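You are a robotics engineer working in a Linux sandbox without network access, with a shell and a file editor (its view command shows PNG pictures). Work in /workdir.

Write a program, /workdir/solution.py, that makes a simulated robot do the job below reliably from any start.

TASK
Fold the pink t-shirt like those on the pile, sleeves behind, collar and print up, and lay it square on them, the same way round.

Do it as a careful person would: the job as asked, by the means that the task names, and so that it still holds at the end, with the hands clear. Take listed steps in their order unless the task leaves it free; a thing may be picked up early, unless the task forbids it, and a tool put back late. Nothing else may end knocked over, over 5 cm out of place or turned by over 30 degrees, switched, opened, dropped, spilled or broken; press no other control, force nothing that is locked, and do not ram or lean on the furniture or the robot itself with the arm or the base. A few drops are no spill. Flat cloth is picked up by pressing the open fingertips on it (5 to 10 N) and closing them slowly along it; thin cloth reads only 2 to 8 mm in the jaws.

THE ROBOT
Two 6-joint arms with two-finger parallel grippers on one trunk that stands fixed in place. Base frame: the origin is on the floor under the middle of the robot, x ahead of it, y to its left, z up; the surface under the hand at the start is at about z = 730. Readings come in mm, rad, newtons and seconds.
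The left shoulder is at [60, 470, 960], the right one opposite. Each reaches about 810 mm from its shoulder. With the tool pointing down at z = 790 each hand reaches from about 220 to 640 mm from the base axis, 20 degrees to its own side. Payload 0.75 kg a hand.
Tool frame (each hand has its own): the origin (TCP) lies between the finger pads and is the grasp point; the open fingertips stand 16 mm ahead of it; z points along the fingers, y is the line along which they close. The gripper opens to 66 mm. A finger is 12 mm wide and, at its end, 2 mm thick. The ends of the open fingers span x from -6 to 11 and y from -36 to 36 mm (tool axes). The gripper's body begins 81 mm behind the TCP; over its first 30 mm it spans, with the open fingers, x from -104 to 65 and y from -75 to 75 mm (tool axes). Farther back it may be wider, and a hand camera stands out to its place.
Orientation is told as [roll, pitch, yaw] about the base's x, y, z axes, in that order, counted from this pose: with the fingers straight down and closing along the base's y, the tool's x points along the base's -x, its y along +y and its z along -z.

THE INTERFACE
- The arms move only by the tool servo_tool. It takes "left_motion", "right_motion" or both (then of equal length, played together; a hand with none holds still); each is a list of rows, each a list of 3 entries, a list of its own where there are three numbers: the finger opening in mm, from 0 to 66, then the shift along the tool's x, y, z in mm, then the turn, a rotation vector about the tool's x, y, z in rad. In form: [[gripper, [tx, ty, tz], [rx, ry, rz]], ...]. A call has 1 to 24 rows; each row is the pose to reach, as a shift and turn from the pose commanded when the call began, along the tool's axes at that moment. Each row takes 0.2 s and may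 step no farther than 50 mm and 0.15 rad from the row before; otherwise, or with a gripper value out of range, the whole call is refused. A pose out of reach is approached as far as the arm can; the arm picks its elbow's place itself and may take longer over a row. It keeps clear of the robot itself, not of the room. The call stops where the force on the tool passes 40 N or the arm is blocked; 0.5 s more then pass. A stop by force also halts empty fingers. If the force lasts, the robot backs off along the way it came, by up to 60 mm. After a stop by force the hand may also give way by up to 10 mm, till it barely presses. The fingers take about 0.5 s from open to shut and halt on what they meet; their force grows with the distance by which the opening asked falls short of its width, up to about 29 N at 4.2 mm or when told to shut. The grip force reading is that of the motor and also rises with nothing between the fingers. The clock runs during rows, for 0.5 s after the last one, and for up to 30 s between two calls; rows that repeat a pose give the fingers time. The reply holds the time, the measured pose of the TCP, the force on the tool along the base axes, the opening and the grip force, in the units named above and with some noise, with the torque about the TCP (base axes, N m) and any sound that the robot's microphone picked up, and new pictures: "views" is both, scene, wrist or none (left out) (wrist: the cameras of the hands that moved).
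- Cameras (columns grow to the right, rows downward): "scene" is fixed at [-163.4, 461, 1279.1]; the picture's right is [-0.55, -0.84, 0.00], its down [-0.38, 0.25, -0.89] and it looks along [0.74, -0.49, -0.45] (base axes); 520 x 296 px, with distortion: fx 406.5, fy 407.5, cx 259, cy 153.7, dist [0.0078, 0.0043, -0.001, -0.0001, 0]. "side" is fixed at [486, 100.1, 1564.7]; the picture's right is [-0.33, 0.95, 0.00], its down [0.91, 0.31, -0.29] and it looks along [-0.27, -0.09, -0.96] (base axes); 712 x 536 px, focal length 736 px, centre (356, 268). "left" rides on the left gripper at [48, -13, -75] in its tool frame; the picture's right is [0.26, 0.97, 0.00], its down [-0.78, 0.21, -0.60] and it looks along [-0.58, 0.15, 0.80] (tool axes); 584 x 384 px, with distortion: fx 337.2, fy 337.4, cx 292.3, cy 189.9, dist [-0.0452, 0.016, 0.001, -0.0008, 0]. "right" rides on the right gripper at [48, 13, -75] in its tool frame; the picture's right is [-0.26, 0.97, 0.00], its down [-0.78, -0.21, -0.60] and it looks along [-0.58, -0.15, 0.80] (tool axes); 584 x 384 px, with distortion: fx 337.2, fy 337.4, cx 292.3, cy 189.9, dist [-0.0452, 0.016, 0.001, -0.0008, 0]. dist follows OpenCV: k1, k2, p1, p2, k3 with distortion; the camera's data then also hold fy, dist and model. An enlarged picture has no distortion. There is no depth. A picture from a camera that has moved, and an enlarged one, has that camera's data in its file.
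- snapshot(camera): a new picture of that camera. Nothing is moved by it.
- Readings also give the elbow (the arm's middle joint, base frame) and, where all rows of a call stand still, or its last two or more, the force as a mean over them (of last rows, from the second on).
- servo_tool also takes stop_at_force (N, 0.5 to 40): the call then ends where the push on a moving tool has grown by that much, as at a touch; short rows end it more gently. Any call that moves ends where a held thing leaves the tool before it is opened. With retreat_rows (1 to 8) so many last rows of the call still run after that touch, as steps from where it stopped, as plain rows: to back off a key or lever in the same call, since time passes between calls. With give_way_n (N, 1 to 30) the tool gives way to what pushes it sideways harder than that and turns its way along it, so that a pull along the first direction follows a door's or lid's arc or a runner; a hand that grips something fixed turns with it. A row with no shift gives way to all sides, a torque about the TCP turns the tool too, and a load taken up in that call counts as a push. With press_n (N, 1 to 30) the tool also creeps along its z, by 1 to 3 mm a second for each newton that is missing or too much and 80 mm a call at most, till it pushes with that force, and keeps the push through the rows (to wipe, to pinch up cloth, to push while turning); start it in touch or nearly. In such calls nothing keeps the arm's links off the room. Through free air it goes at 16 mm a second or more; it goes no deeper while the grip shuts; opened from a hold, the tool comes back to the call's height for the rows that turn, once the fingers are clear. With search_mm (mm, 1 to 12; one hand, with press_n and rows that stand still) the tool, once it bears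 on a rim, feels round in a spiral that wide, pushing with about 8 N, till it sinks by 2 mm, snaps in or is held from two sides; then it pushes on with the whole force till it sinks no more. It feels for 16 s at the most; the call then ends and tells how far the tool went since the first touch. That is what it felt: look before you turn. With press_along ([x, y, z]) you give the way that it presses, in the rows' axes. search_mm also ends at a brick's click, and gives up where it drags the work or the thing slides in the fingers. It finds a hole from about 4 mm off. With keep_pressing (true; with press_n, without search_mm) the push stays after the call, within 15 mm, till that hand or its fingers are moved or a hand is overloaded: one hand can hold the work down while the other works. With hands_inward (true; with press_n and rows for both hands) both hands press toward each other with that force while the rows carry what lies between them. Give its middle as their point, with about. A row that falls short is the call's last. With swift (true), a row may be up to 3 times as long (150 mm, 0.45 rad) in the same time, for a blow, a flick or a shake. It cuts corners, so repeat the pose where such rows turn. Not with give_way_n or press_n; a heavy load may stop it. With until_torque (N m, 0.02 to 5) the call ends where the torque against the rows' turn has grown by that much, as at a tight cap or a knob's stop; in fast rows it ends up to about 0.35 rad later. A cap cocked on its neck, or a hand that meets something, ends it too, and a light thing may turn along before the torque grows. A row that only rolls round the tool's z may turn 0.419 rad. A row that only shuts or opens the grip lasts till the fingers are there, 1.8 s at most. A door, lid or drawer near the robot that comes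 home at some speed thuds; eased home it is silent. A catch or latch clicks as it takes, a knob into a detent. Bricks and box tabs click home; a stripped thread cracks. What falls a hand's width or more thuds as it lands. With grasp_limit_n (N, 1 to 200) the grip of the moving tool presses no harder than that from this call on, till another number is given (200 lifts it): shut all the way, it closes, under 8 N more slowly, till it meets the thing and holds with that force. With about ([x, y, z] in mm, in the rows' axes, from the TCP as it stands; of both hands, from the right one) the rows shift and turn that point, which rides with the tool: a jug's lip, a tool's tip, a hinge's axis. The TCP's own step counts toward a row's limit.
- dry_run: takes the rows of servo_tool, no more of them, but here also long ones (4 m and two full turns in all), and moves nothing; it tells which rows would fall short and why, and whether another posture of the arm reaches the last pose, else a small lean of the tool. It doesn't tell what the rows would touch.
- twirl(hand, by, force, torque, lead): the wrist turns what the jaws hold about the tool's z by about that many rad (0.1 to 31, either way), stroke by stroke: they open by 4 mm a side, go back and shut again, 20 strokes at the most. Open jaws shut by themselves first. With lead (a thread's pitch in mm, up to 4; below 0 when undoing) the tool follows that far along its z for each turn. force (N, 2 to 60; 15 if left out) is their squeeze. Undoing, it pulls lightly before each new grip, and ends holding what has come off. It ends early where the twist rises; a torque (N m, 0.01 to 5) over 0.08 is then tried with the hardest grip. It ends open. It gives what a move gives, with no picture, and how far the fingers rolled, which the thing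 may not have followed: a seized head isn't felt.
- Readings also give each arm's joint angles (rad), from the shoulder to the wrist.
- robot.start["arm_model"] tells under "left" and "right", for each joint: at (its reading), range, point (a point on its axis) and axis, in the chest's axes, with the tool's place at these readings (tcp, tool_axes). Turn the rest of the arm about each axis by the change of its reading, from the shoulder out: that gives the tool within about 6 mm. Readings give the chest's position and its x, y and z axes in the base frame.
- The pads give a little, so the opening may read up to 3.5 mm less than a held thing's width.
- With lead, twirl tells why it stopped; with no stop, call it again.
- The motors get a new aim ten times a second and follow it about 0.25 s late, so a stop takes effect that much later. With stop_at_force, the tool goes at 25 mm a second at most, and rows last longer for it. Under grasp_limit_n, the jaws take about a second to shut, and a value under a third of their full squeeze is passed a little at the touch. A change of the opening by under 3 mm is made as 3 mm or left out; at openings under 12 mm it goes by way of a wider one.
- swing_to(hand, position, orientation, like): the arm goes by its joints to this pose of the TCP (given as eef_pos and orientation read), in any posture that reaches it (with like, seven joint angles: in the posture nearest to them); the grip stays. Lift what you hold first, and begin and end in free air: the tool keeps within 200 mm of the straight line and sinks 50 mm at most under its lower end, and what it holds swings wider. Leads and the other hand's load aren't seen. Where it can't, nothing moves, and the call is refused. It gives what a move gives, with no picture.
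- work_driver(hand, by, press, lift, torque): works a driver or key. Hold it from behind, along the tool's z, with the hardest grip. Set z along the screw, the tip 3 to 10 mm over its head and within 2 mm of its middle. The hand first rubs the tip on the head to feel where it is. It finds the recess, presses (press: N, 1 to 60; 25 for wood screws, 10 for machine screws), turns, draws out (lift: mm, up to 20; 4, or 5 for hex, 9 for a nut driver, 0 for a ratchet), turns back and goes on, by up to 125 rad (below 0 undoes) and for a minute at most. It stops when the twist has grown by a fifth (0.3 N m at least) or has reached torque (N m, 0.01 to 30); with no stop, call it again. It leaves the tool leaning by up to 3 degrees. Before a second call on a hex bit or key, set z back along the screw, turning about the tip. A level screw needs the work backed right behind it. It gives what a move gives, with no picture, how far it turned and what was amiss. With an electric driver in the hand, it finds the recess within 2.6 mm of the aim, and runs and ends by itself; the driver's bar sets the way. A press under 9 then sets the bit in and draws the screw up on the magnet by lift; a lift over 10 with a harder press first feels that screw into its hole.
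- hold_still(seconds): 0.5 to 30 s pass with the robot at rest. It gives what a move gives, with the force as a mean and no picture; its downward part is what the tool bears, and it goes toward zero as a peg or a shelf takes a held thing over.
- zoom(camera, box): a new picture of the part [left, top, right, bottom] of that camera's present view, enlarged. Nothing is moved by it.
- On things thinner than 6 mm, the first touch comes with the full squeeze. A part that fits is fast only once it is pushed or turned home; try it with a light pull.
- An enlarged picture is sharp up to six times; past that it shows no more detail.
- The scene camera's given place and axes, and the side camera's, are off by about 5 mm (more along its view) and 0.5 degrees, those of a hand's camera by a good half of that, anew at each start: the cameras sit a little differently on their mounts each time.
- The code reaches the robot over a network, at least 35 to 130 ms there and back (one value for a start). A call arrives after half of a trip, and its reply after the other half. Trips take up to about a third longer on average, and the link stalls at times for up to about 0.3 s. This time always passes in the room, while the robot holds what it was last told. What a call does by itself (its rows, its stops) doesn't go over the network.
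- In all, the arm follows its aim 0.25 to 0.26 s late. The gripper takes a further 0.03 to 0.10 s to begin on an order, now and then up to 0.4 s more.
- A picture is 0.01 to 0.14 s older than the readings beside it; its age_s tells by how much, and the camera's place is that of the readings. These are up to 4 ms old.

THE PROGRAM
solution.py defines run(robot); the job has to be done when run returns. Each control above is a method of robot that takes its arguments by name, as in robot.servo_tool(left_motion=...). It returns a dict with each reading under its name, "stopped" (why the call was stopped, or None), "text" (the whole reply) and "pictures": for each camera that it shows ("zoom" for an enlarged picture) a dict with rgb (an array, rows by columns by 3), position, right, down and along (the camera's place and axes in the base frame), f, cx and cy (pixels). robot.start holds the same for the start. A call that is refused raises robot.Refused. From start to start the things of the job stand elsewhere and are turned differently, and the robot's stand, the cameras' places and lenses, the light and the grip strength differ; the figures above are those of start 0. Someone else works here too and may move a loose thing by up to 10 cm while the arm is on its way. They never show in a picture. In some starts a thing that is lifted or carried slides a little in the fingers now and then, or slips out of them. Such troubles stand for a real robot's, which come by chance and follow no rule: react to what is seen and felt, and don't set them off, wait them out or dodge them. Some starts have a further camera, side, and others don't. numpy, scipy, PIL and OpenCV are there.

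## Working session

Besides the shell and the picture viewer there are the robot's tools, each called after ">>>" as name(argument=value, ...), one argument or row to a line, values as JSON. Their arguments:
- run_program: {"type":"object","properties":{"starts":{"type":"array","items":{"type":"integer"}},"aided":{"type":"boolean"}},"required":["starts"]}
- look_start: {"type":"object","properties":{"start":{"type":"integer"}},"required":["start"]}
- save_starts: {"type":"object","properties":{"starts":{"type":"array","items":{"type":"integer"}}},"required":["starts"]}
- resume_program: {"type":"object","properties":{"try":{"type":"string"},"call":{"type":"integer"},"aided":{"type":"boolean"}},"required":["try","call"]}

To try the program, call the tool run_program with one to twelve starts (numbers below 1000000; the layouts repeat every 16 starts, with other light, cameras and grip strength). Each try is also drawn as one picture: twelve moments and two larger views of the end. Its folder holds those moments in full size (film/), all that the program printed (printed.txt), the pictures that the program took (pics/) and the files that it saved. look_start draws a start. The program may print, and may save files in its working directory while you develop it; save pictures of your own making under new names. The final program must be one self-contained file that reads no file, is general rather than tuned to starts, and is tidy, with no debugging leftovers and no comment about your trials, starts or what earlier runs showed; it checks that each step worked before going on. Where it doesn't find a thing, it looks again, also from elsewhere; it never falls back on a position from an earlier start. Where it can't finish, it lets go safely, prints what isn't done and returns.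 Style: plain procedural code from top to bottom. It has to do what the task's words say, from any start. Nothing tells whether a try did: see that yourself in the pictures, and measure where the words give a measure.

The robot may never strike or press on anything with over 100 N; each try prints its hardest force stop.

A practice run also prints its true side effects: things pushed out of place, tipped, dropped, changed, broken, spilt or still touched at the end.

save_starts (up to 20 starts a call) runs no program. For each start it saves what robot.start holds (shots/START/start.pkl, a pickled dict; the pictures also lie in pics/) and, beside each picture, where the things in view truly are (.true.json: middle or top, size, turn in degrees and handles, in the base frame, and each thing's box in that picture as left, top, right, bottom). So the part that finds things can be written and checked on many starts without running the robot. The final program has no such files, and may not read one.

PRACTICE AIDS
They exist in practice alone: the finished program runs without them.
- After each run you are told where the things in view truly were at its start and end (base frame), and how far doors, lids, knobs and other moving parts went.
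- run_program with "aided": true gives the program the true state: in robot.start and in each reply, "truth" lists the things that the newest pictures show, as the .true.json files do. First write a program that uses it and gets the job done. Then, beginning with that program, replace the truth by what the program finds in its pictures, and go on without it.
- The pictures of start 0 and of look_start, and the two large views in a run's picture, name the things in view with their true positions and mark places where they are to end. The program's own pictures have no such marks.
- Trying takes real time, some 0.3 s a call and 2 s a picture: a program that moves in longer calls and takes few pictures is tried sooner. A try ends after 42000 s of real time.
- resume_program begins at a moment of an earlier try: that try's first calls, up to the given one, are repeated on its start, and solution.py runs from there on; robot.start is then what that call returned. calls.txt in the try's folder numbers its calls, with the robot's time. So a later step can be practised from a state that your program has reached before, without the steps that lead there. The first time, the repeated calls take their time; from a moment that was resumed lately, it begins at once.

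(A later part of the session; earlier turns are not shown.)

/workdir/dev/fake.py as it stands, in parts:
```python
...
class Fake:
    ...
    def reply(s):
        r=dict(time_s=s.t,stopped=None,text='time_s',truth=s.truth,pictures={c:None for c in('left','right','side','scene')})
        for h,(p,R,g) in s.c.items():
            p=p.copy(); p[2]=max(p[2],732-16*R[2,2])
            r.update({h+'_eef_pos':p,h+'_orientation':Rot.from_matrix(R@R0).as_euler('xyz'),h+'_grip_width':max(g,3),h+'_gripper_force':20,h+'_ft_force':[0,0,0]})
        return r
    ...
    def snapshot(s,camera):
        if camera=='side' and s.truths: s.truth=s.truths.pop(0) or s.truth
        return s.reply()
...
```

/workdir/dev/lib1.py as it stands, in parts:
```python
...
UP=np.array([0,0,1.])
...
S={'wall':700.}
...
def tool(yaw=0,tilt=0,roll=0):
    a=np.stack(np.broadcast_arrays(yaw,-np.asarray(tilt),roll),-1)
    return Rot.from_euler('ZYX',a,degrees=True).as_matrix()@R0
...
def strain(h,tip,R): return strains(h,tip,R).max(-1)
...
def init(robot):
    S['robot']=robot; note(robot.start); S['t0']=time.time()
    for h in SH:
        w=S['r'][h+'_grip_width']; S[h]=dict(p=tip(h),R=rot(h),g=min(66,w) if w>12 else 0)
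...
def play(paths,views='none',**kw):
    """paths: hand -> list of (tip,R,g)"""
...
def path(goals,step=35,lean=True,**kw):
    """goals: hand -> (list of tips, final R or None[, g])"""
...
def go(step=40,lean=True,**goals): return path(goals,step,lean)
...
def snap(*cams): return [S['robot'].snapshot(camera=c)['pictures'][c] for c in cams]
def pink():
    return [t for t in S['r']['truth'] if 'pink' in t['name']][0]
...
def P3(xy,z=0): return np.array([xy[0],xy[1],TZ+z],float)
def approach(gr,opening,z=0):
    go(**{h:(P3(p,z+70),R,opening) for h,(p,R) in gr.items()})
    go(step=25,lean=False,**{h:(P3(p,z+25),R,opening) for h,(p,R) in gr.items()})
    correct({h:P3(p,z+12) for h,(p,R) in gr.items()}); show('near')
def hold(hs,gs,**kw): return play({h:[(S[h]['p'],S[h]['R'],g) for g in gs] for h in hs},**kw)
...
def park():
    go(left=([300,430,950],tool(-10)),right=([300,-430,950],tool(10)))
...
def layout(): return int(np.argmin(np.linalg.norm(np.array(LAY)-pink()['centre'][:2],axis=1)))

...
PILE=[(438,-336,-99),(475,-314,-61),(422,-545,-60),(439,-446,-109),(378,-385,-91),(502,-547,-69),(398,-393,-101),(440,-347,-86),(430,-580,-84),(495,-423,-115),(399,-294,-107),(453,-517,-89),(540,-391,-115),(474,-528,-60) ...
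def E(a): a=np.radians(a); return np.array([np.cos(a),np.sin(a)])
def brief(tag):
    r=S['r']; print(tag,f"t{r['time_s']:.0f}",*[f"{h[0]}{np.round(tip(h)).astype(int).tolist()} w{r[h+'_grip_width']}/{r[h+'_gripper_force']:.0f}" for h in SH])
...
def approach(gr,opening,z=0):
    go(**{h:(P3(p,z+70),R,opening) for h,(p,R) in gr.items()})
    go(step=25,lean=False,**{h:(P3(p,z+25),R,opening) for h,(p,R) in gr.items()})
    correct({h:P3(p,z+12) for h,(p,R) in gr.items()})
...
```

View /workdir/dev/b.png

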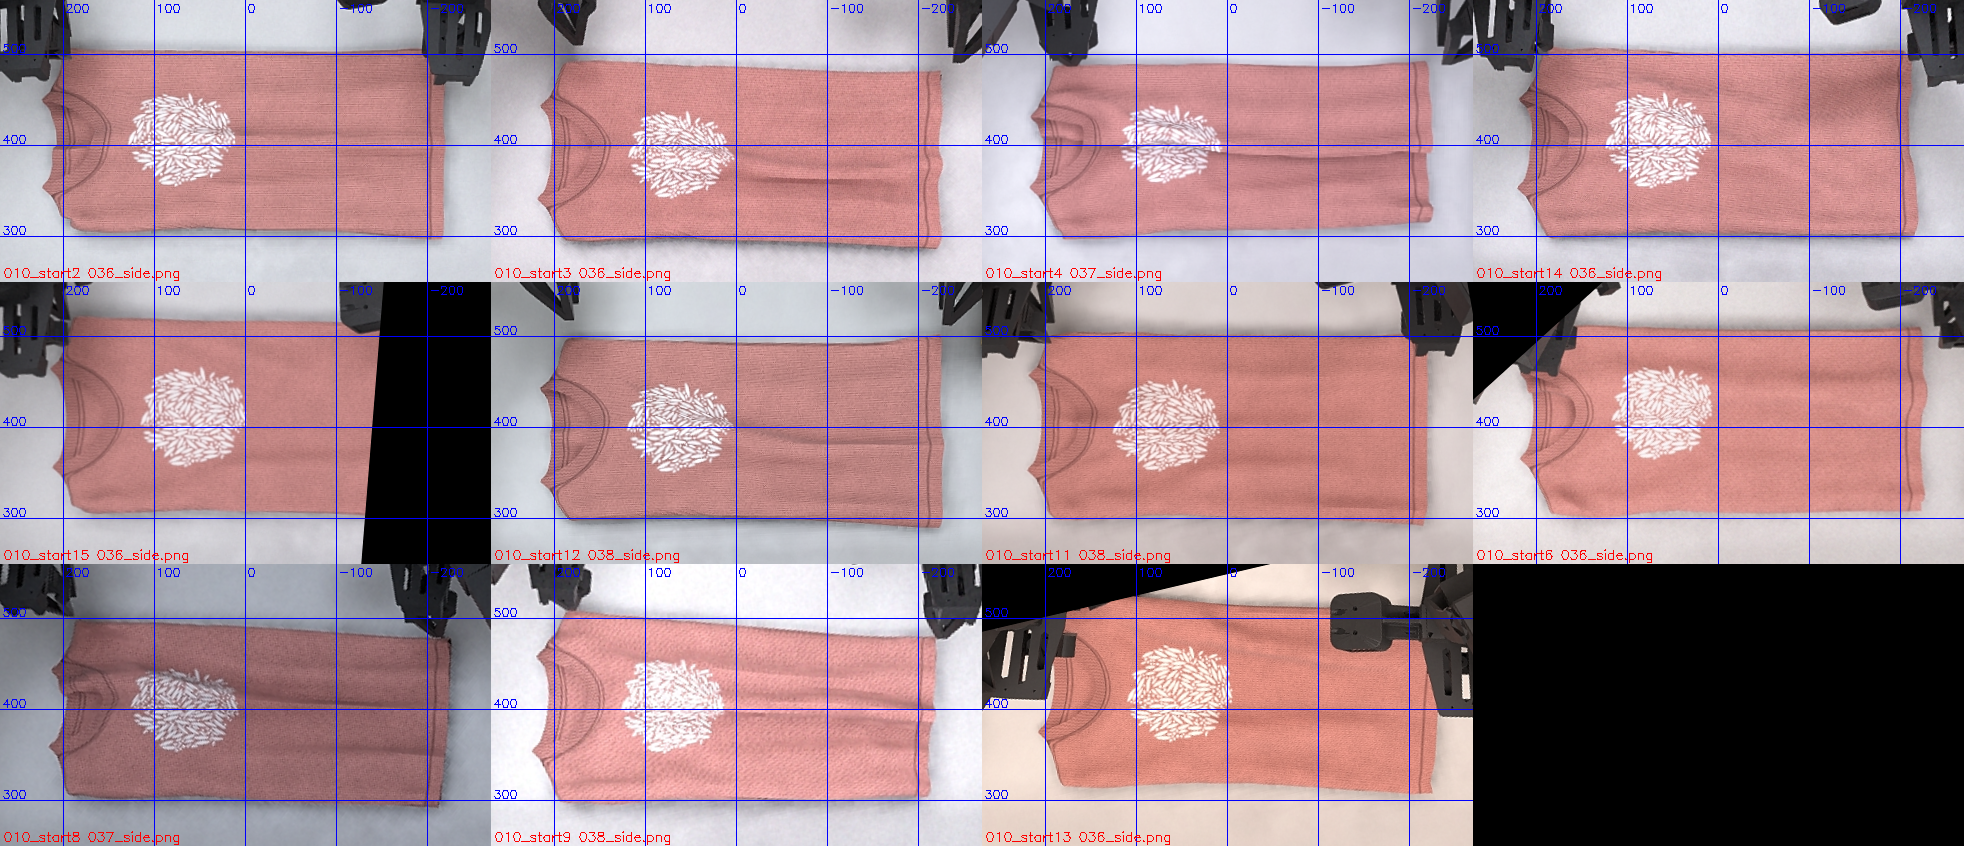

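View /workdir/dev/a.png

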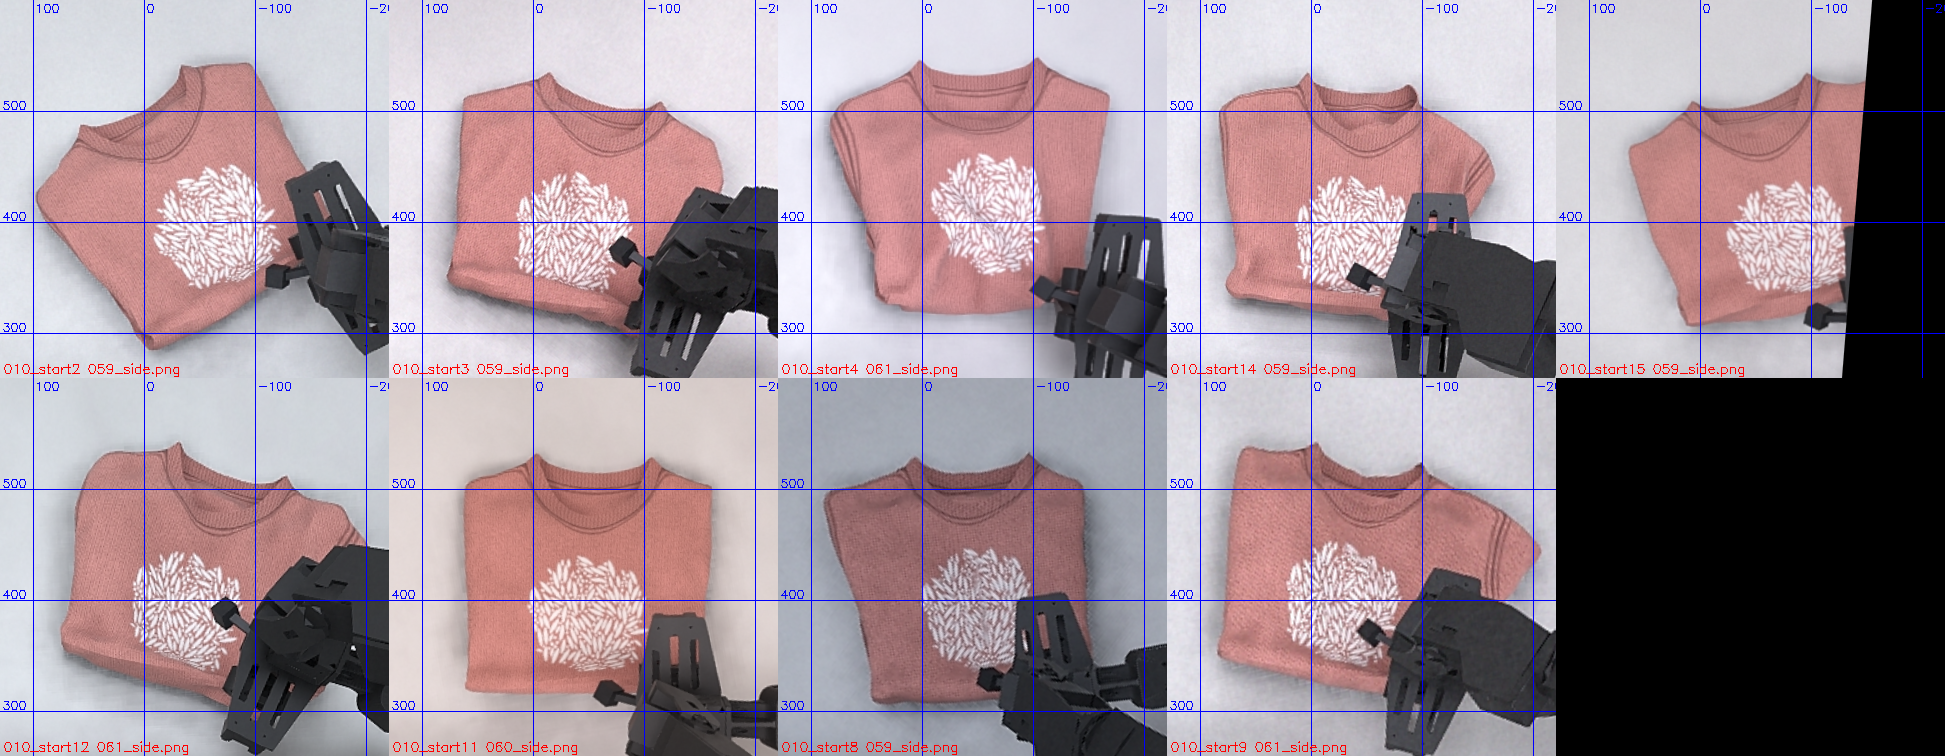

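```bash
cd /workdir/dev; cat > e8.py <<'E'
import json
def pile_truth(tag):
    r=S['robot'].snapshot(camera='right'); out=[]
    for t in r.get('truth') or []:
        if 'folded' in t['name']: out.append((t['name'][7],t))
    if 'seen' not in S: S['seen']=1; print(out[0][1])
    print(tag,[(n,[round(x) for x in t['centre'][:2]],t.get('turn',t.get('yaw'))) for n,t in out])
def run(robot):
    init(robot); S['wall']=pink()['neck'][0]+50; L=layout(); c=np.array(pink()['centre'][:2]); log=[]
    rs=np.random.RandomState(L)
    for k in range(10):
        goals={}
        for h,sg in(('left',1),('right',-1)):
            for _ in range(500):
                yaw=[0,30,60,90,90,45,-20,-60,-90,0][k]*(1 if k<6 else -sg*-1)+rs.uniform(-8,8); R=tool(yaw,rs.uniform(-35,20),rs.uniform(-20,20)); z=rs.uniform(170,380)
                d=R@np.array([-.36,.1*sg,.93]); aim=c+rs.uniform(-130,130,2); p=P3(aim,0)-d*(z+80)/-d[2]-R@[48,-13*sg,-91]
                if sg*p[1]>130 and p[0]>230 and strain(h,p,R)<1: goals[h]=(p,R); break
        if not goals: continue
        try: go(step=46,**goals)
        except Halt: continue
        for h in goals:
            p=snap(h)[0]; r=S['r']; log.append(dict(h=h,q=list(map(float,r[h+'_joint angles'])),p=list(map(float,r[h+'_eef_pos'])),o=list(map(float,r[h+'_orientation'])),pos=list(map(float,p['position']))))
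    json.dump(log,open('log.json','w')); park()
    x,y,a=PILE[L]; a+=90; P=np.array([x,y],float)
    def view(P): go(right=([P[0]-60,P[1],1010],tool(0,-15),66))
    view(P); pile_truth('start')
    if L in(4,9,0):
        n={4:3,9:6,0:10}[L]
        approach({'right':(P,tool(a))},66,z=42); hold(['right'],[66]*3,press_n=n); brief('pressed')
        p,R=S['right']['p'],S['right']['R']
        play({'right':[(p+np.array([0,-70,0])*f,R,66) for f in np.arange(1,7)/6]},press_n=n); brief('slid'); pile_truth('slid')
        p=S['right']['p']
        play({'right':[(p,tool(a+25*f),66) for f in np.arange(1,7)/6]},press_n=n); pile_truth('turned')
        p=S['right']['p']
        play({'right':[(p+np.array([-40,90,0])*f,tool(a+25-25*f),66) for f in np.arange(1,7)/6]},press_n=n); brief('slid'); pile_truth('back')
        go(right=(S['right']['p']+UP*80,)); view(P); pile_truth('end')
    else:
        ob,turn_={6:(0,0),12:(-30,0),7:(0,-20)}[L]
        n=E(a-90); d=E(a-90+ob); s=P-d*95/np.cos(np.radians(ob)); R=tool(a-90,25)
        approach({'right':(s-n*25,R)},66); brief('down'); p=S['right']['p']
        go(step=15,lean=False,right=(p+np.r_[n*25,0],)); pile_truth('touch'); p=S['right']['p']
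        play({'right':[(p+np.r_[E(a-90+ob+turn_*f/2-turn_)*110*f,0],tool(a-90+turn_*f,25),66) for f in np.arange(1,9)/8]}); brief('pushed'); pile_truth('pushed')
        go(right=([S['right']['p']-np.r_[n*20,0],S['right']['p']-np.r_[n*20,-90]],)); view(P); pile_truth('end')
E
cat lib1.py e8.py > ../solution.py
python3 - <<'E'
import sys; sys.path.insert(0,'/workdir')
from fake import *; import solution as s
Fake.snapshot=lambda self,camera: dict(self.reply(),pictures={camera:dict(position=[0,0,0])})
r0=Fake.reply
Fake.reply=lambda self: dict(r0(self),**{'left_joint angles':[0],'right_joint angles':[0]})
for i in (4,9,0,6,12,7):
    print('==',i,end=' '); f=Fake(i); s.brief=s.show=s.pile_truth=lambda t:None; s.pshirt=lambda:None; s.run(f); print(round(f.t),len(json.load(open('log.json'))))
E
rm log.json; grep -h -A0 green ../shots/2/pics/*.true.json | head -1 | cut -c1-900
```

```text
== 4 36 18
== 9 37 17
== 0 37 17
== 6 36 18
== 12 38 17
== 7 38 17
{"time_s": 0.0, "things": [{"name": "stencilled pink t-shirt", "centre": [446.0, -35.0, 732.0], "corners": [[213.0, 130.0, 732.0], [216.0, -203.0, 732.0], [563.0, -286.0, 733.0], [559.0, 218.0, 733.0]], "top_z": 738.0, "own_corners": [[213.0, 130.0, 732.0], [216.0, -203.0, 732.0], [563.0, -286.0, 733.0], [559.0, 218.0, 733.0]], "lies_open": 1.0, "neck": [649.0, -33.0, 732.0], "box": [-5, -8, 341, 272]}, {"name": "folded green t-shirt", "centre": [422.0, -545.0, 761.0], "size": [189.0, 229.0, 21.0], "yaw": -60.0, "tilt": 0, "foot_top_z": [751.0, 772.0]}, {"name": "folded yellow t-shirt", "centre": [428.0, -540.0, 740.0], "size": [189.0, 229.0, 21.0], "yaw": -62.0, "tilt": 0, "foot_top_z": [728.0, 752.0]}]}
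```

```bash
cd /workdir; ls; cat dev/lib1.py; cat dev/e8.py
```

```text
dev
pics
runs
shots
solution.py
start0
import math, time
import numpy as np, cv2
from scipy.spatial.transform import Rotation as Rot
R0=np.diag([-1.,1.,-1.])
SH={'left':np.array([60,470,960.]),'right':np.array([60,-470,960.])}
UP=np.array([0,0,1.])
TZ=730.
S={'wall':700.}
BODY=np.array([(x,y,z) for x in(-28,28) for y in(-75,75) for z in(-97,-130)]+[(x,y,z) for x,z in((66,-92),(-104,-97),(-104,-135)) for y in(-22,22)]+[(x,y,-55) for x in(-18,22) for y in(-35,35)],float)
class Halt(Exception): pass
def tool(yaw=0,tilt=0,roll=0):
    a=np.stack(np.broadcast_arrays(yaw,-np.asarray(tilt),roll),-1)
    return Rot.from_euler('ZYX',a,degrees=True).as_matrix()@R0
def dot(a,b): return (a*b).sum(-1)
def strains(h,tip,R):
    z=R[...,2]; w=tip-216*z-SH[h]; r=np.hypot(w[...,0],w[...,1]); d=np.hypot(r,w[...,2]); c=np.minimum(d,604)
    e=np.arctan2(r,w[...,2]); a=e-np.arccos(np.clip((306**2+c*c-300**2)/(612*c),-1,1)); b=e+np.arccos(np.clip((300**2+c*c-306**2)/(600*c),-1,1))
    rad=w*[1,1,0]/r[...,None]; f=rad*np.sin(b)[...,None]+UP*np.cos(b)[...,None]; side=np.cross(UP,rad)
    n=np.cross(f,z); q6=np.arctan2(np.linalg.norm(n,axis=-1),dot(f,z)); q5=np.arctan2(dot(np.cross(side,n),f),dot(side,n)); q7=np.arctan2(dot(n,R[...,0]),dot(n,R[...,1]))
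    B=np.asarray(tip)[...,None,:]+np.einsum('...ij,kj->...ki',R,BODY)
    v=[d-590,(a-1.38)*400,(0.3-q6)*200,(q6-2.1)*200,(abs(q5)-1.9)*100,(abs(q7)-2.85)*200,np.minimum(192-B[...,0],848-B[...,2]).max(-1),B[...,0].max(-1)-S['wall'],TZ+15-B[...,2].min(-1)]
    return np.maximum(np.stack(v,-1),0)
def strain(h,tip,R): return strains(h,tip,R).max(-1)
def level_pose(h,tip,yaw,tilt=0,wy=1.):
    Y,T=[a.ravel() for a in np.meshgrid(np.arange(-60,61,3),np.arange(-51,52,3))]
    R=tool(yaw+Y,T); s=strain(h,np.asarray(tip,float),R); k=np.argmin(s*s+(wy*Y/30)**2+((T-tilt)/30)**2)
    return R[k],(Y[k],T[k],round(s[k],1))
LEAN=np.radians(np.stack(np.meshgrid(np.arange(-65,66,5),np.arange(-65,66,5),0,indexing='ij'),-1).reshape(-1,3))
LEANR=Rot.from_rotvec(LEAN).as_matrix(); LEAND=((LEAN[:,None]-LEAN[None])**2).sum(-1)
def lean_path(h,P,W):
    cost=np.where((LEAN**2).sum(1)<1e-9,0,1e9); back=[]
    for p,w in zip(P,W):
        c=cost[None]+LEAND*12; back.append(c.argmin(1)); cost=c.min(1)+(LEAN**2).sum(1)+strain(h,p,LEANR@w)**2/4
    k=[cost.argmin()]
    for b in back[:0:-1]: k.append(b[k[-1]])
    L=LEAN[k[::-1]].copy()
    if len(L)>2: L[1:-1]=(L[:-2]+2*L[1:-1]+L[2:])/4
    R=Rot.from_rotvec(L).as_matrix()@W; s=strains(h,P,R)
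    if s.max()>4: print('   strain',h,np.round(s.max(0)),'at',np.round(P[s.max(1).argmax()]))
    return R
def ori(rpy): return Rot.from_euler('xyz',rpy).as_matrix()@R0
def note(r): S['r']=r; return r
def rot(h): return ori(S['r'][h+'_orientation'])
def tip(h): return np.array(S['r'][h+'_eef_pos'],float)+16*rot(h)[:,2]
def force(h): return np.array(S['r'][h+'_ft_force'],float)
def init(robot):
    S['robot']=robot; note(robot.start); S['t0']=time.time()
    for h in SH:
        w=S['r'][h+'_grip_width']; S[h]=dict(p=tip(h),R=rot(h),g=min(66,w) if w>12 else 0)
def extra(r): return [l for l in r['text'].split('\n') if not l.startswith(('time_s','left_','right_','chest','left joints','right joints'))]
def show(tag):
    r=S['r']; s=f"[{tag}] t={r['time_s']:.1f} real={time.time()-S['t0']:.0f}"
    for h in SH: s+=f" | {h[0]} {np.round(tip(h))} c{np.round(S[h]['p']-tip(h))} F{np.round(force(h))} w{r[h+'_grip_width']}/{r[h+'_gripper_force']}"
    print(s.replace('. ',' ').replace('.]',']').replace('  ',' '))
def turn(A,B): return Rot.from_matrix(A.T@B).as_rotvec()
def blend(A,B,f): return A@Rot.from_rotvec(turn(A,B)*f).as_matrix()
def play(paths,views='none',**kw):
    """paths: hand -> list of (tip,R,g)"""
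    out={h:[] for h in paths}; last={h:(S[h]['p'],S[h]['R'],S[h]['g']) for h in paths}
    for row in zip(*paths.values()):
        row=dict(zip(paths,row))
        m=int(np.ceil(max(max(np.linalg.norm(row[h][0]-last[h][0])/46,np.linalg.norm(turn(last[h][1],row[h][1]))/.145,1) for h in row)))
        for h,(p,R,g) in row.items():
            out[h]+=[(last[h][0]+(p-last[h][0])*k/m,blend(last[h][1],R,k/m),g) for k in range(1,m+1)]
        last=row
    n=len(next(iter(out.values()))); size=int(np.ceil(n/np.ceil(n/24)))
    for a in range(0,n,size):
        args={}
        for h,path in out.items():
            c=S[h]
            args[h+'_motion']=[[float(g),(c['R'].T@(p-16*R[:,2]-c['p']+16*c['R'][:,2])).tolist(),turn(c['R'],R).tolist()] for p,R,g in path[a:a+size]]
        r=note(S['robot'].servo_tool(views=views if a+size>=n else 'none',**args,**kw))
        if extra(r): print('   TEXT',extra(r))
        for h,path in out.items():
            p,R,g=path[a:a+size][-1]; S[h]=dict(p=np.array(p,float),R=R,g=g)
            if 'press_n' in kw: S[h]['p']=np.r_[p[:2],tip(h)[2]-13] if 'press_along' in kw else p+R[:,2]*((tip(h)-p)@R[:,2]+13)
        if r['stopped'] or 'out of reach' in r['text'] or any(np.linalg.norm(S[h]['p']-tip(h))>40 for h in out):
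            show('HALT')
            for h in out: S[h]['p']=tip(h); S[h]['R']=rot(h)
            raise Halt()
    return r
def path(goals,step=35,lean=True,**kw):
    """goals: hand -> (list of tips, final R or None[, g])"""
    pts={h:np.vstack([S[h]['p'],np.atleast_2d(np.array(g[0],float))]) for h,g in goals.items()}
    seg=np.max([np.linalg.norm(np.diff(p,axis=0),axis=1) for p in pts.values()],0)+1e-6; s=np.r_[0,np.cumsum(seg)]
    Rs={h:(S[h]['R'] if len(g)<2 or g[1] is None else g[1]) for h,g in goals.items()}
    n=int(np.ceil(max(s[-1]/step,max(np.linalg.norm(turn(S[h]['R'],Rs[h])) for h in goals)/.14,1)))
    if n>3: d=np.r_[.5,np.ones(n-1),.5]; f=np.cumsum(d)/d.sum()
    else: f=np.arange(1,n+1)/n
    out={}
    for h,g in goals.items():
        P=np.stack([np.interp(f*s[-1],s,pts[h][:,k]) for k in range(3)],1); W=np.array([blend(S[h]['R'],Rs[h],x) for x in f])
        out[h]=list(zip(P,lean_path(h,P,W) if lean else W,[g[2] if len(g)>2 else S[h]['g']]*len(P)))
    return play(out,**kw)
def go(step=40,lean=True,**goals): return path(goals,step,lean)
def correct(targets,gain=(.8,.8,1)):
    go(lean=False,**{h:(S[h]['p']+(np.array(t)-tip(h))*gain,) for h,t in targets.items()})
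def snap(*cams): return [S['robot'].snapshot(camera=c)['pictures'][c] for c in cams]
def pink():
    return [t for t in S['r']['truth'] if 'pink' in t['name']][0]
def pshirt():
    for t in S['r'].get('truth') or []:
        if 'pink' in t['name']: print('    TRUE',{k:(np.array(v).astype(int).tolist() if k!='lies_open' else v) for k,v in t.items() if k in('centre','own_corners','neck','top_z','lies_open')})
def look(*cams):
    for c in cams or('scene','side'): note(dict(S['r'],truth=S['robot'].snapshot(camera=c).get('truth') or S['r'].get('truth')))
    pshirt()
def frame():
    t=pink(); a,b=np.array(t['own_corners'][0][:2]),np.array(t['own_corners'][1][:2])
    o=(a+b)/2; ev=(a-b)/np.linalg.norm(a-b); eu=np.array([ev[1],-ev[0]])
    return o,eu,ev
def P3(xy,z=0): return np.array([xy[0],xy[1],TZ+z],float)
def approach(gr,opening,z=0):
    go(**{h:(P3(p,z+70),R,opening) for h,(p,R) in gr.items()})
    go(step=25,lean=False,**{h:(P3(p,z+25),R,opening) for h,(p,R) in gr.items()})
    correct({h:P3(p,z+12) for h,(p,R) in gr.items()}); show('near')
def hold(hs,gs,**kw): return play({h:[(S[h]['p'],S[h]['R'],g) for g in gs] for h in hs},**kw)
def pinch(gr,opening=24,press=6,z=0):
    approach(gr,opening,z)
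    hold(gr,[opening]*3+[opening*.66,opening*.33,0,0],press_n=press); show('shut')
def let_go(hs,opening=30,up=60):
    hold(hs,[opening]*2)
    go(step=25,**{h:(S[h]['p']+UP*up,) for h in hs})
def park():
    go(left=([300,430,950],tool(-10)),right=([300,-430,950],tool(10)))
LAY=[(451,90),(463,142),(446,-35),(424,12),(428,103),(497,-88),(465,115),(463,129),(417,-122),(440,121),(424,167),(464,-64),(481,138),(499,-105),(449,-34),(453,50)]
def layout(): return int(np.argmin(np.linalg.norm(np.array(LAY)-pink()['centre'][:2],axis=1)))

def leaned(R,d,deg):
    """fingers lean by deg so that the tips point toward horizontal direction d"""
    d=np.array([d[0],d[1],0.]); return Rot.from_rotvec(np.cross(d/np.linalg.norm(d),UP)*np.radians(deg)).as_matrix()@R
def heading(d): return np.degrees(np.arctan2(d[1],d[0]))
def unit(d): return np.asarray(d,float)/np.linalg.norm(d)
def pinch2(gr,op=40,press=6,shift=None,mode=0,z=0):
    approach(gr,op,z)
    hold(gr,[op]*4,press_n=press)
    sh={h:(np.r_[shift[h],0]*op/2 if shift else .6*S[h]['R'][:,0]) for h in gr}
    gs=list(np.arange(op-5,9,-5.))
    if mode: gs+=[5,0,0]
    kw=dict(grasp_limit_n=25) if mode==2 else {}
    play({h:[(S[h]['p']+sh[h]*(i+1)/len(gs),S[h]['R'],g) for i,g in enumerate(gs)] for h in gr},press_n=press,**kw); show('closing')
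    play({h:[(S[h]['p']+UP*z_,S[h]['R'],0) for z_ in(4,9,15,22)] for h in gr}); show('shut')

PILE=[(438,-336,-99),(475,-314,-61),(422,-545,-60),(439,-446,-109),(378,-385,-91),(502,-547,-69),(398,-393,-101),(440,-347,-86),(430,-580,-84),(495,-423,-115),(399,-294,-107),(453,-517,-89),(540,-391,-115),(474,-528,-60),(383,-454,-99),(434,-475,-78)]
def E(a): a=np.radians(a); return np.array([np.cos(a),np.sin(a)])
def brief(tag):
    r=S['r']; print(tag,f"t{r['time_s']:.0f}",*[f"{h[0]}{np.round(tip(h)).astype(int).tolist()} w{r[h+'_grip_width']}/{r[h+'_gripper_force']:.0f}" for h in SH])
def pshirt():
    for t in S['r'].get('truth') or []:
        if 'pink' in t['name']: print('  T',str(np.array(t['own_corners']+[t['neck']]).astype(int).tolist()).replace(' ',''),int(t['top_z']),t['lies_open'])
def approach(gr,opening,z=0):
    go(**{h:(P3(p,z+70),R,opening) for h,(p,R) in gr.items()})
    go(step=25,lean=False,**{h:(P3(p,z+25),R,opening) for h,(p,R) in gr.items()})
    correct({h:P3(p,z+12) for h,(p,R) in gr.items()})
def pinch3(gr,op=44,press=6,shift=None,z=0):
    approach(gr,op,z)
    hold(gr,[op]*4,press_n=press)
    sh={h:(np.r_[shift[h],0]*op/2 if shift else .6*S[h]['R'][:,0]) for h in gr}
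    gs=list(np.arange(op-5,7,-5.))+[5,0,0]
    play({h:[(S[h]['p']+sh[h]*min(1,(i+1)/(len(gs)-2))+S[h]['R'][:,0]*.1*i,S[h]['R'],g) for i,g in enumerate(gs)] for h in gr},press_n=press,grasp_limit_n=25); brief('shut')
def smooth(pts,step):
    P=np.array(pts,float)
    for _ in range(2): P=np.vstack([P[:1],np.stack([.75*P[:-1]+.25*P[1:],.25*P[:-1]+.75*P[1:]],1).reshape(-1,P.shape[1]),P[-1:]])
    s=np.r_[0,np.cumsum(np.linalg.norm(np.diff(P,axis=0),axis=1))]; n=int(np.ceil(s[-1]/step)); d=np.r_[.5,np.ones(n-1),.5]; f=np.cumsum(d)/d.sum()
    return np.stack([np.interp(f*s[-1],s,P[:,k]) for k in range(P.shape[1])],1),f
def rotate90(xc,yc=0):
    o,eu,ev=frame(); yaw=heading(eu); at=lambda u,v:o+u*eu+v*ev
    c0=at(225,0); k=c0[1]/150; A,B=at(270,130-15*k*(k>0)),at(100,-45-45*k*(k>0))
    approach({'left':(A,level_pose('left',P3(A,-20),yaw-45)[0]),'right':(B,level_pose('right',P3(B,-20),yaw-20)[0])},24)
    hold(SH,[24]*3,press_n=5)
    c1=np.array([xc,yc]); n=14; rows={'left':[],'right':[]}
    for k in range(1,n+1):
        Q=Rot.from_euler('z',(92-yaw)*k/n,degrees=True).as_matrix()
        for h,p in(('left',A),('right',B)):
            rows[h].append((S[h]['p']+np.r_[c0+(c1-c0)*k/n+Q[:2,:2]@(p-c0)-p,0],Q@S[h]['R'],24))
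    for h in rows:
        s=strains(h,np.array([r[0] for r in rows[h]]),np.array([r[1] for r in rows[h]])).max(0)
        if s.max()>4: print('slide strain',h,np.round(s))
    play(rows,press_n=5)
    go(**{h:(S[h]['p']+UP*80,) for h in SH}); look('side')
import json
def pile_truth(tag):
    r=S['robot'].snapshot(camera='right'); out=[]
    for t in r.get('truth') or []:
        if 'folded' in t['name']: out.append((t['name'][7],t))
    if 'seen' not in S: S['seen']=1; print(out[0][1])
    print(tag,[(n,[round(x) for x in t['centre'][:2]],t.get('turn',t.get('yaw'))) for n,t in out])
def run(robot):
    init(robot); S['wall']=pink()['neck'][0]+50; L=layout(); c=np.array(pink()['centre'][:2]); log=[]
    rs=np.random.RandomState(L)
    for k in range(10):
        goals={}
        for h,sg in(('left',1),('right',-1)):
            for _ in range(500):
                yaw=[0,30,60,90,90,45,-20,-60,-90,0][k]*(1 if k<6 else -sg*-1)+rs.uniform(-8,8); R=tool(yaw,rs.uniform(-35,20),rs.uniform(-20,20)); z=rs.uniform(170,380)
                d=R@np.array([-.36,.1*sg,.93]); aim=c+rs.uniform(-130,130,2); p=P3(aim,0)-d*(z+80)/-d[2]-R@[48,-13*sg,-91]
                if sg*p[1]>130 and p[0]>230 and strain(h,p,R)<1: goals[h]=(p,R); break
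        if not goals: continue
        try: go(step=46,**goals)
        except Halt: continue
        for h in goals:
            p=snap(h)[0]; r=S['r']; log.append(dict(h=h,q=list(map(float,r[h+'_joint angles'])),p=list(map(float,r[h+'_eef_pos'])),o=list(map(float,r[h+'_orientation'])),pos=list(map(float,p['position']))))
    json.dump(log,open('log.json','w')); park()
    x,y,a=PILE[L]; a+=90; P=np.array([x,y],float)
    def view(P): go(right=([P[0]-60,P[1],1010],tool(0,-15),66))
    view(P); pile_truth('start')
    if L in(4,9,0):
        n={4:3,9:6,0:10}[L]
        approach({'right':(P,tool(a))},66,z=42); hold(['right'],[66]*3,press_n=n); brief('pressed')
        p,R=S['right']['p'],S['right']['R']
        play({'right':[(p+np.array([0,-70,0])*f,R,66) for f in np.arange(1,7)/6]},press_n=n); brief('slid'); pile_truth('slid')
        p=S['right']['p']
        play({'right':[(p,tool(a+25*f),66) for f in np.arange(1,7)/6]},press_n=n); pile_truth('turned')
        p=S['right']['p']
        play({'right':[(p+np.array([-40,90,0])*f,tool(a+25-25*f),66) for f in np.arange(1,7)/6]},press_n=n); brief('slid'); pile_truth('back')
        go(right=(S['right']['p']+UP*80,)); view(P); pile_truth('end')
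    else:
        ob,turn_={6:(0,0),12:(-30,0),7:(0,-20)}[L]
        n=E(a-90); d=E(a-90+ob); s=P-d*95/np.cos(np.radians(ob)); R=tool(a-90,25)
        approach({'right':(s-n*25,R)},66); brief('down'); p=S['right']['p']
        go(step=15,lean=False,right=(p+np.r_[n*25,0],)); pile_truth('touch'); p=S['right']['p']
        play({'right':[(p+np.r_[E(a-90+ob+turn_*f/2-turn_)*110*f,0],tool(a-90+turn_*f,25),66) for f in np.arange(1,9)/8]}); brief('pushed'); pile_truth('pushed')
        go(right=([S['right']['p']-np.r_[n*20,0],S['right']['p']-np.r_[n*20,-90]],)); view(P); pile_truth('end')
```

```bash
cd /workdir; cat dev/e7.py; cat dev/fake.py; cat dev/util.py; cat dev/mont.py; cat dev/tv.py
```

```text
def underfold(sg,edge,V,va=103,op=44):
    t=pink(); a,b=[np.array(t['own_corners'][k][:2]) for k in((0,3) if sg>0 else(1,2))]
    yaw=heading(b-a)-sg*heading((347,85.5)); eu,ev=E(yaw),E(yaw+90)
    o=(a+b)/2-173.5*eu-sg*209*ev; at=lambda u,v:o+u*eu+v*ev; inw=-sg*ev
    U={'left':398,'right':20}; A={h:at(u,sg*va) for h,u in U.items()}
    pinch3({h:(A[h],level_pose(h,P3(A[h],-20),yaw,0,wy=2)[0]) for h in U},op,shift={h:inw for h in U})
    A={h:A[h]+inw*op/2 for h in U}
    B=A if edge is None else {h:np.array([edge,u-225.]) for h,u in U.items()}
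    D,H,lean,shape=V; down={0:[(D-15,H-45),(D*.45,48),(12,16)],1:[(D-35,H-28),(D*.3,62),(8,22)]}[shape]
    for part,way in enumerate(([(0,-10),(0,30),(D*.3,H*.75),(D*.8,H+3),(D,H)],[(D,H)]+down+[(-6,10)])):
        Q,f=smooth(way,28); rows={}
        for h in U:
            sp=eu*(3 if h=='left' else -3)
            P=np.array([P3(A[h]+(B[h]-A[h])*(x**2 if part else 0)+inw*d+sp,z+4) for (d,z),x in zip(Q,f)])
            R1=leaned(tool(yaw if edge is None else 90),inw,lean) if part else tool(yaw)
            rows[h]=list(zip(P,lean_path(h,P,np.array([blend(S[h]['R'],R1,x) for x in f])),[0]*len(P)))
        play(rows)
        if not part: snap('scene','right')
    brief('down'); ends={h:tip(h)[:2] for h in U}
    hold(SH,[22]*2); go(step=25,**{h:(S[h]['p']-S[h]['R'][:,2]*40+UP*30,) for h in SH}); look('side')
    return ends
def halffold(near,far,pile,v=72,uf=214,op=50):
    m={h:(near[h]+far[h])/2 for h in SH}; eu=unit(m['left']-m['right']); yaw=heading(eu); ev=E(yaw+90)
    c=(m['left']+m['right'])/2+eu*(uf-209)
    go(left=([300,120,850],tool(0,25)),right=([450,-150,850],tool(0,10))); snap('left','right','scene')
    pinch3({'left':(c+v*ev,tool(yaw-90,25)),'right':(c-v*ev,tool(yaw-90,14))},op,z=12)
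    psi=max(pile[2]+90,-18); c1=np.array([425,max(-50,pile[1]+290)])
    def seq(W,lean):
        rows={}
        for h,sg in(('left',1),('right',-1)):
            P=np.array([P3(w[:2]+sg*(v+2)*E(w[3]+90),w[2]) for w in W])
            R1=leaned(tool(W[-1][3]-90,25 if sg>0 else 0),E(psi),lean)
            rows[h]=list(zip(P,lean_path(h,P,np.array([blend(S[h]['R'],R1,x) for x in np.linspace(0,1,len(P)+1)[1:]])),[0]*len(P)))
        play(rows)
    seq(smooth([(*c,-10,yaw),(*c,240,yaw)],30)[0],0); snap('scene','side')
    seq(np.linspace((*c,240,yaw),(*(c1+120*E(psi)),240,psi),16)[1:],0); snap('scene')
    seq(smooth([(*(c1+d*E(psi)),z,psi) for d,z in((120,240),(110,200),(45,115),(-35,48),(-95,22))],28)[0],25); brief('laid')
    hold(['left'],[24]*2); go(step=25,left=(S['left']['p']-S['left']['R'][:,2]*60+UP*20,)); go(left=([300,400,950],tool(-20))); look()
def tow(pile,v=72,z=80):
    psi=pile[2]+90; H=np.array(pile[:2])-92*E(psi)-v*E(psi+90); p=S['right']['p']
    go(step=25,right=([P3(p[:2]+unit(H-p[:2])*30,z),P3(H+unit(p[:2]-H)*150,z)],)); snap('scene','side','right')
    go(step=25,right=([P3(H+unit(p[:2]-H)*30,z),P3(H,64)],)); correct({'right':P3(H,60)}); brief('towed')
    hold(['right'],[24]*2); go(step=25,right=(S['right']['p']-S['right']['R'][:,2]*50+UP*30,))
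    go(right=([pile[0]-130,pile[1],1020],tool(0,-15),66)); snap('right'); look()
def run(robot):
    init(robot); S['wall']=pink()['neck'][0]+50; L=layout()
    V={2:(125,150,0,0),3:(125,150,25,0),4:(105,150,25,0),14:(105,150,0,0),5:(125,150,25,1),15:(125,150,0,1),12:(140,160,25,0),11:(140,145,25,1),6:(115,165,25,0),8:(115,140,25,0),9:(115,150,20,0),13:(115,150,15,1)}[L]; print('V',V)
    xc=min(pink()['centre'][0]-22,450); rotate90(xc,10)
    near=underfold(1,320,V); far=underfold(-1,None,V); halffold(near,far,PILE[L]); tow(PILE[L])
"""kinematic stand-in for the robot: checks row limits and prints strains"""
import sys,json,pickle,numpy as np
from scipy.spatial.transform import Rotation as Rot
R0=np.diag([-1.,1,-1])
class Fake:
    class Refused(Exception): pass
    def __init__(s,i,truths=None):
        s.start=pickle.load(open(f'/workdir/shots/{i}/start.pkl','rb')); s.t=0
        s.truth=json.load(open(f'/workdir/shots/{i}/pics/000_side.true.json'))['things']; s.start['truth']=s.truth; s.truths=truths or []
        s.c={h:[np.array(s.start[h+'_eef_pos'],float),Rot.from_euler('xyz',s.start[h+'_orientation']).as_matrix()@R0,66] for h in('left','right')}
    def reply(s):
        r=dict(time_s=s.t,stopped=None,text='time_s',truth=s.truth,pictures={c:None for c in('left','right','side','scene')})
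        for h,(p,R,g) in s.c.items():
            p=p.copy(); p[2]=max(p[2],732-16*R[2,2])
            r.update({h+'_eef_pos':p,h+'_orientation':Rot.from_matrix(R@R0).as_euler('xyz'),h+'_grip_width':max(g,3),h+'_gripper_force':20,h+'_ft_force':[0,0,0]})
        return r
    def servo_tool(s,views=None,**k):
        for h in s.c:
            rows=k.get(h+'_motion')
            if not rows: continue
            assert len(rows)<=24
            a,b=np.zeros(3),Rot.identity()
            for g,t,w in rows:
                assert np.linalg.norm(t-a)<=50.01 and (b.inv()*Rot.from_rotvec(w)).magnitude()<=.1501,(t,a,w); a,b=np.array(t),Rot.from_rotvec(w)
            p,R,_=s.c[h]; s.c[h]=[p+R@a,R@b.as_matrix(),g]; n=len(rows)
            if 'press_n' in k: p,R,g=s.c[h]; p+=R[:,2]*((732-p[2]-16*R[2,2])/R[2,2]+13)
        s.t+=.2*n+.5; return s.reply()
    def snapshot(s,camera):
        if camera=='side' and s.truths: s.truth=s.truths.pop(0) or s.truth
        return s.reply()
def mk(o,ang,flip=1):
    a=np.radians(ang); eu=np.array([np.cos(a),np.sin(a)]); ev=flip*np.array([-eu[1],eu[0]]); at=lambda u,v:[*(o+u*eu+v*ev),732]
    return [dict(name='pink',centre=at(220,0),neck=at(434,0),own_corners=[at(0,166.5),at(0,-166.5),at(347,-252),at(347,252)],top_z=740,lies_open=1)]
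import pickle,json,numpy as np,cv2
from PIL import Image
def project(p,P):
    d=np.asarray(P,float)-np.asarray(p['position'])
    z=d@np.asarray(p['along']); x=d@np.asarray(p['right'])/z; y=d@np.asarray(p['down'])/z
    if 'dist' in p and p['dist'] is not None:
        k1,k2,p1,p2,k3=p['dist']; r2=np.minimum(x*x+y*y,3); g=1+k1*r2+k2*r2*r2+k3*r2**3
        x,y=x*g+2*p1*x*y+p2*(r2+2*x*x),y*g+p1*(r2+2*y*y)+2*p2*x*y
    u=p['f']*x+p['cx']; v=p.get('fy',p['f'])*y+p['cy']
    u=np.where(z>1,u,-1e4)
    return np.stack([u,v],-1)
def topview(p,z=732,xr=(100,850),yr=(-900,600),s=1.0):
    xs=np.arange(xr[1],xr[0],-s); ys=np.arange(yr[1],yr[0],-s)
    X,Y=np.meshgrid(xs,ys,indexing='ij')
    uv=project(p,np.stack([X,Y,np.full_like(X,z)],-1)).astype(np.float32)
    return cv2.remap(p['rgb'],uv[...,0],uv[...,1],cv2.INTER_LINEAR)
def grid(im,xr,yr,s,step=100):
    im=im.copy()
    for x in range(int(np.ceil(xr[0]/step)*step),int(xr[1]),step):
        r=int((xr[1]-x)/s); cv2.line(im,(0,r),(im.shape[1],r),(0,0,255),1); cv2.putText(im,str(x),(2,r-2),0,0.4,(0,0,255))
    for y in range(int(np.ceil(yr[0]/step)*step),int(yr[1]),step):
        c=int((yr[1]-y)/s); cv2.line(im,(c,0),(c,im.shape[0]),(0,0,255),1); cv2.putText(im,str(y),(c+2,12),0,0.4,(0,0,255))
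    return im
def shot(i): return pickle.load(open(f'/workdir/shots/{i}/start.pkl','rb'))
def loadpic(path):
    p=json.load(open(path.replace('.png','.json'))); p['rgb']=np.array(Image.open(path).convert('RGB')); return p
import sys,glob,os,numpy as np,cv2
from PIL import Image
# mont.py run cols width [filters...]
run=sys.argv[1]; cols=int(sys.argv[2]); W=int(sys.argv[3]); flt=sys.argv[4:]
d=glob.glob(f'/workdir/runs/{run}*')[0]
fs=sorted(glob.glob(d+'/pics/*.png'))
def ok(f):
    b=os.path.basename(f)[:-4]; n=int(b.split('_')[0]); names=[x for x in flt if x[0].isalpha()]; rs=[x for x in flt if x[0].isdigit()]
    a=not names or any(b.endswith(x) for x in names)
    c=not rs or any(int(r.split('-')[0])<=n<=int(r.split('-')[-1]) for r in rs)
    return a and c and (n>0 or rs)
fs=[f for f in fs if ok(f)]
H=int(W*0.7); ims=[]
for f in fs:
    im=np.array(Image.open(f).convert('RGB')); s=min(W/im.shape[1],H/im.shape[0])
    im=cv2.resize(im,None,fx=s,fy=s,interpolation=cv2.INTER_AREA if s<1 else cv2.INTER_CUBIC)[:H,:W]
    c=np.zeros((H,W,3),np.uint8); c[:im.shape[0],:im.shape[1]]=im
    cv2.putText(c,os.path.basename(f)[:-4],(3,14),0,0.5,(255,255,0),1); ims.append(c)
while len(ims)%cols: ims.append(np.zeros((H,W,3),np.uint8))
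Image.fromarray(np.vstack([np.hstack(ims[i:i+cols]) for i in range(0,len(ims),cols)])).save('/workdir/dev/a.png')
print(len(fs))
# tv.py out-cols scale run:pic ...   top views of pictures
import sys,glob,numpy as np,cv2
from util import *
cols=int(sys.argv[1]); s=float(sys.argv[2]); xr=tuple(map(float,sys.argv[3].split(','))); yr=tuple(map(float,sys.argv[4].split(','))); ims=[]
for a in sys.argv[5:]:
    run,pic,*z=a.split(':'); fs=sorted(glob.glob(f'/workdir/runs/{run}/pics/*{pic.lstrip("-")}*.png')); f=fs[-1] if pic[0]=='-' else fs[0]
    im=grid(topview(loadpic(f),float(z[0]) if z else 736,xr,yr,s),xr,yr,s); cv2.putText(im,run+' '+f.split('/')[-1],(3,im.shape[0]-5),0,.45,(255,0,0)); ims.append(im)
while len(ims)%cols: ims.append(ims[0]*0)
Image.fromarray(np.vstack([np.hstack(ims[i:i+cols]) for i in range(0,len(ims),cols)])).save('/workdir/dev/a.png')
```

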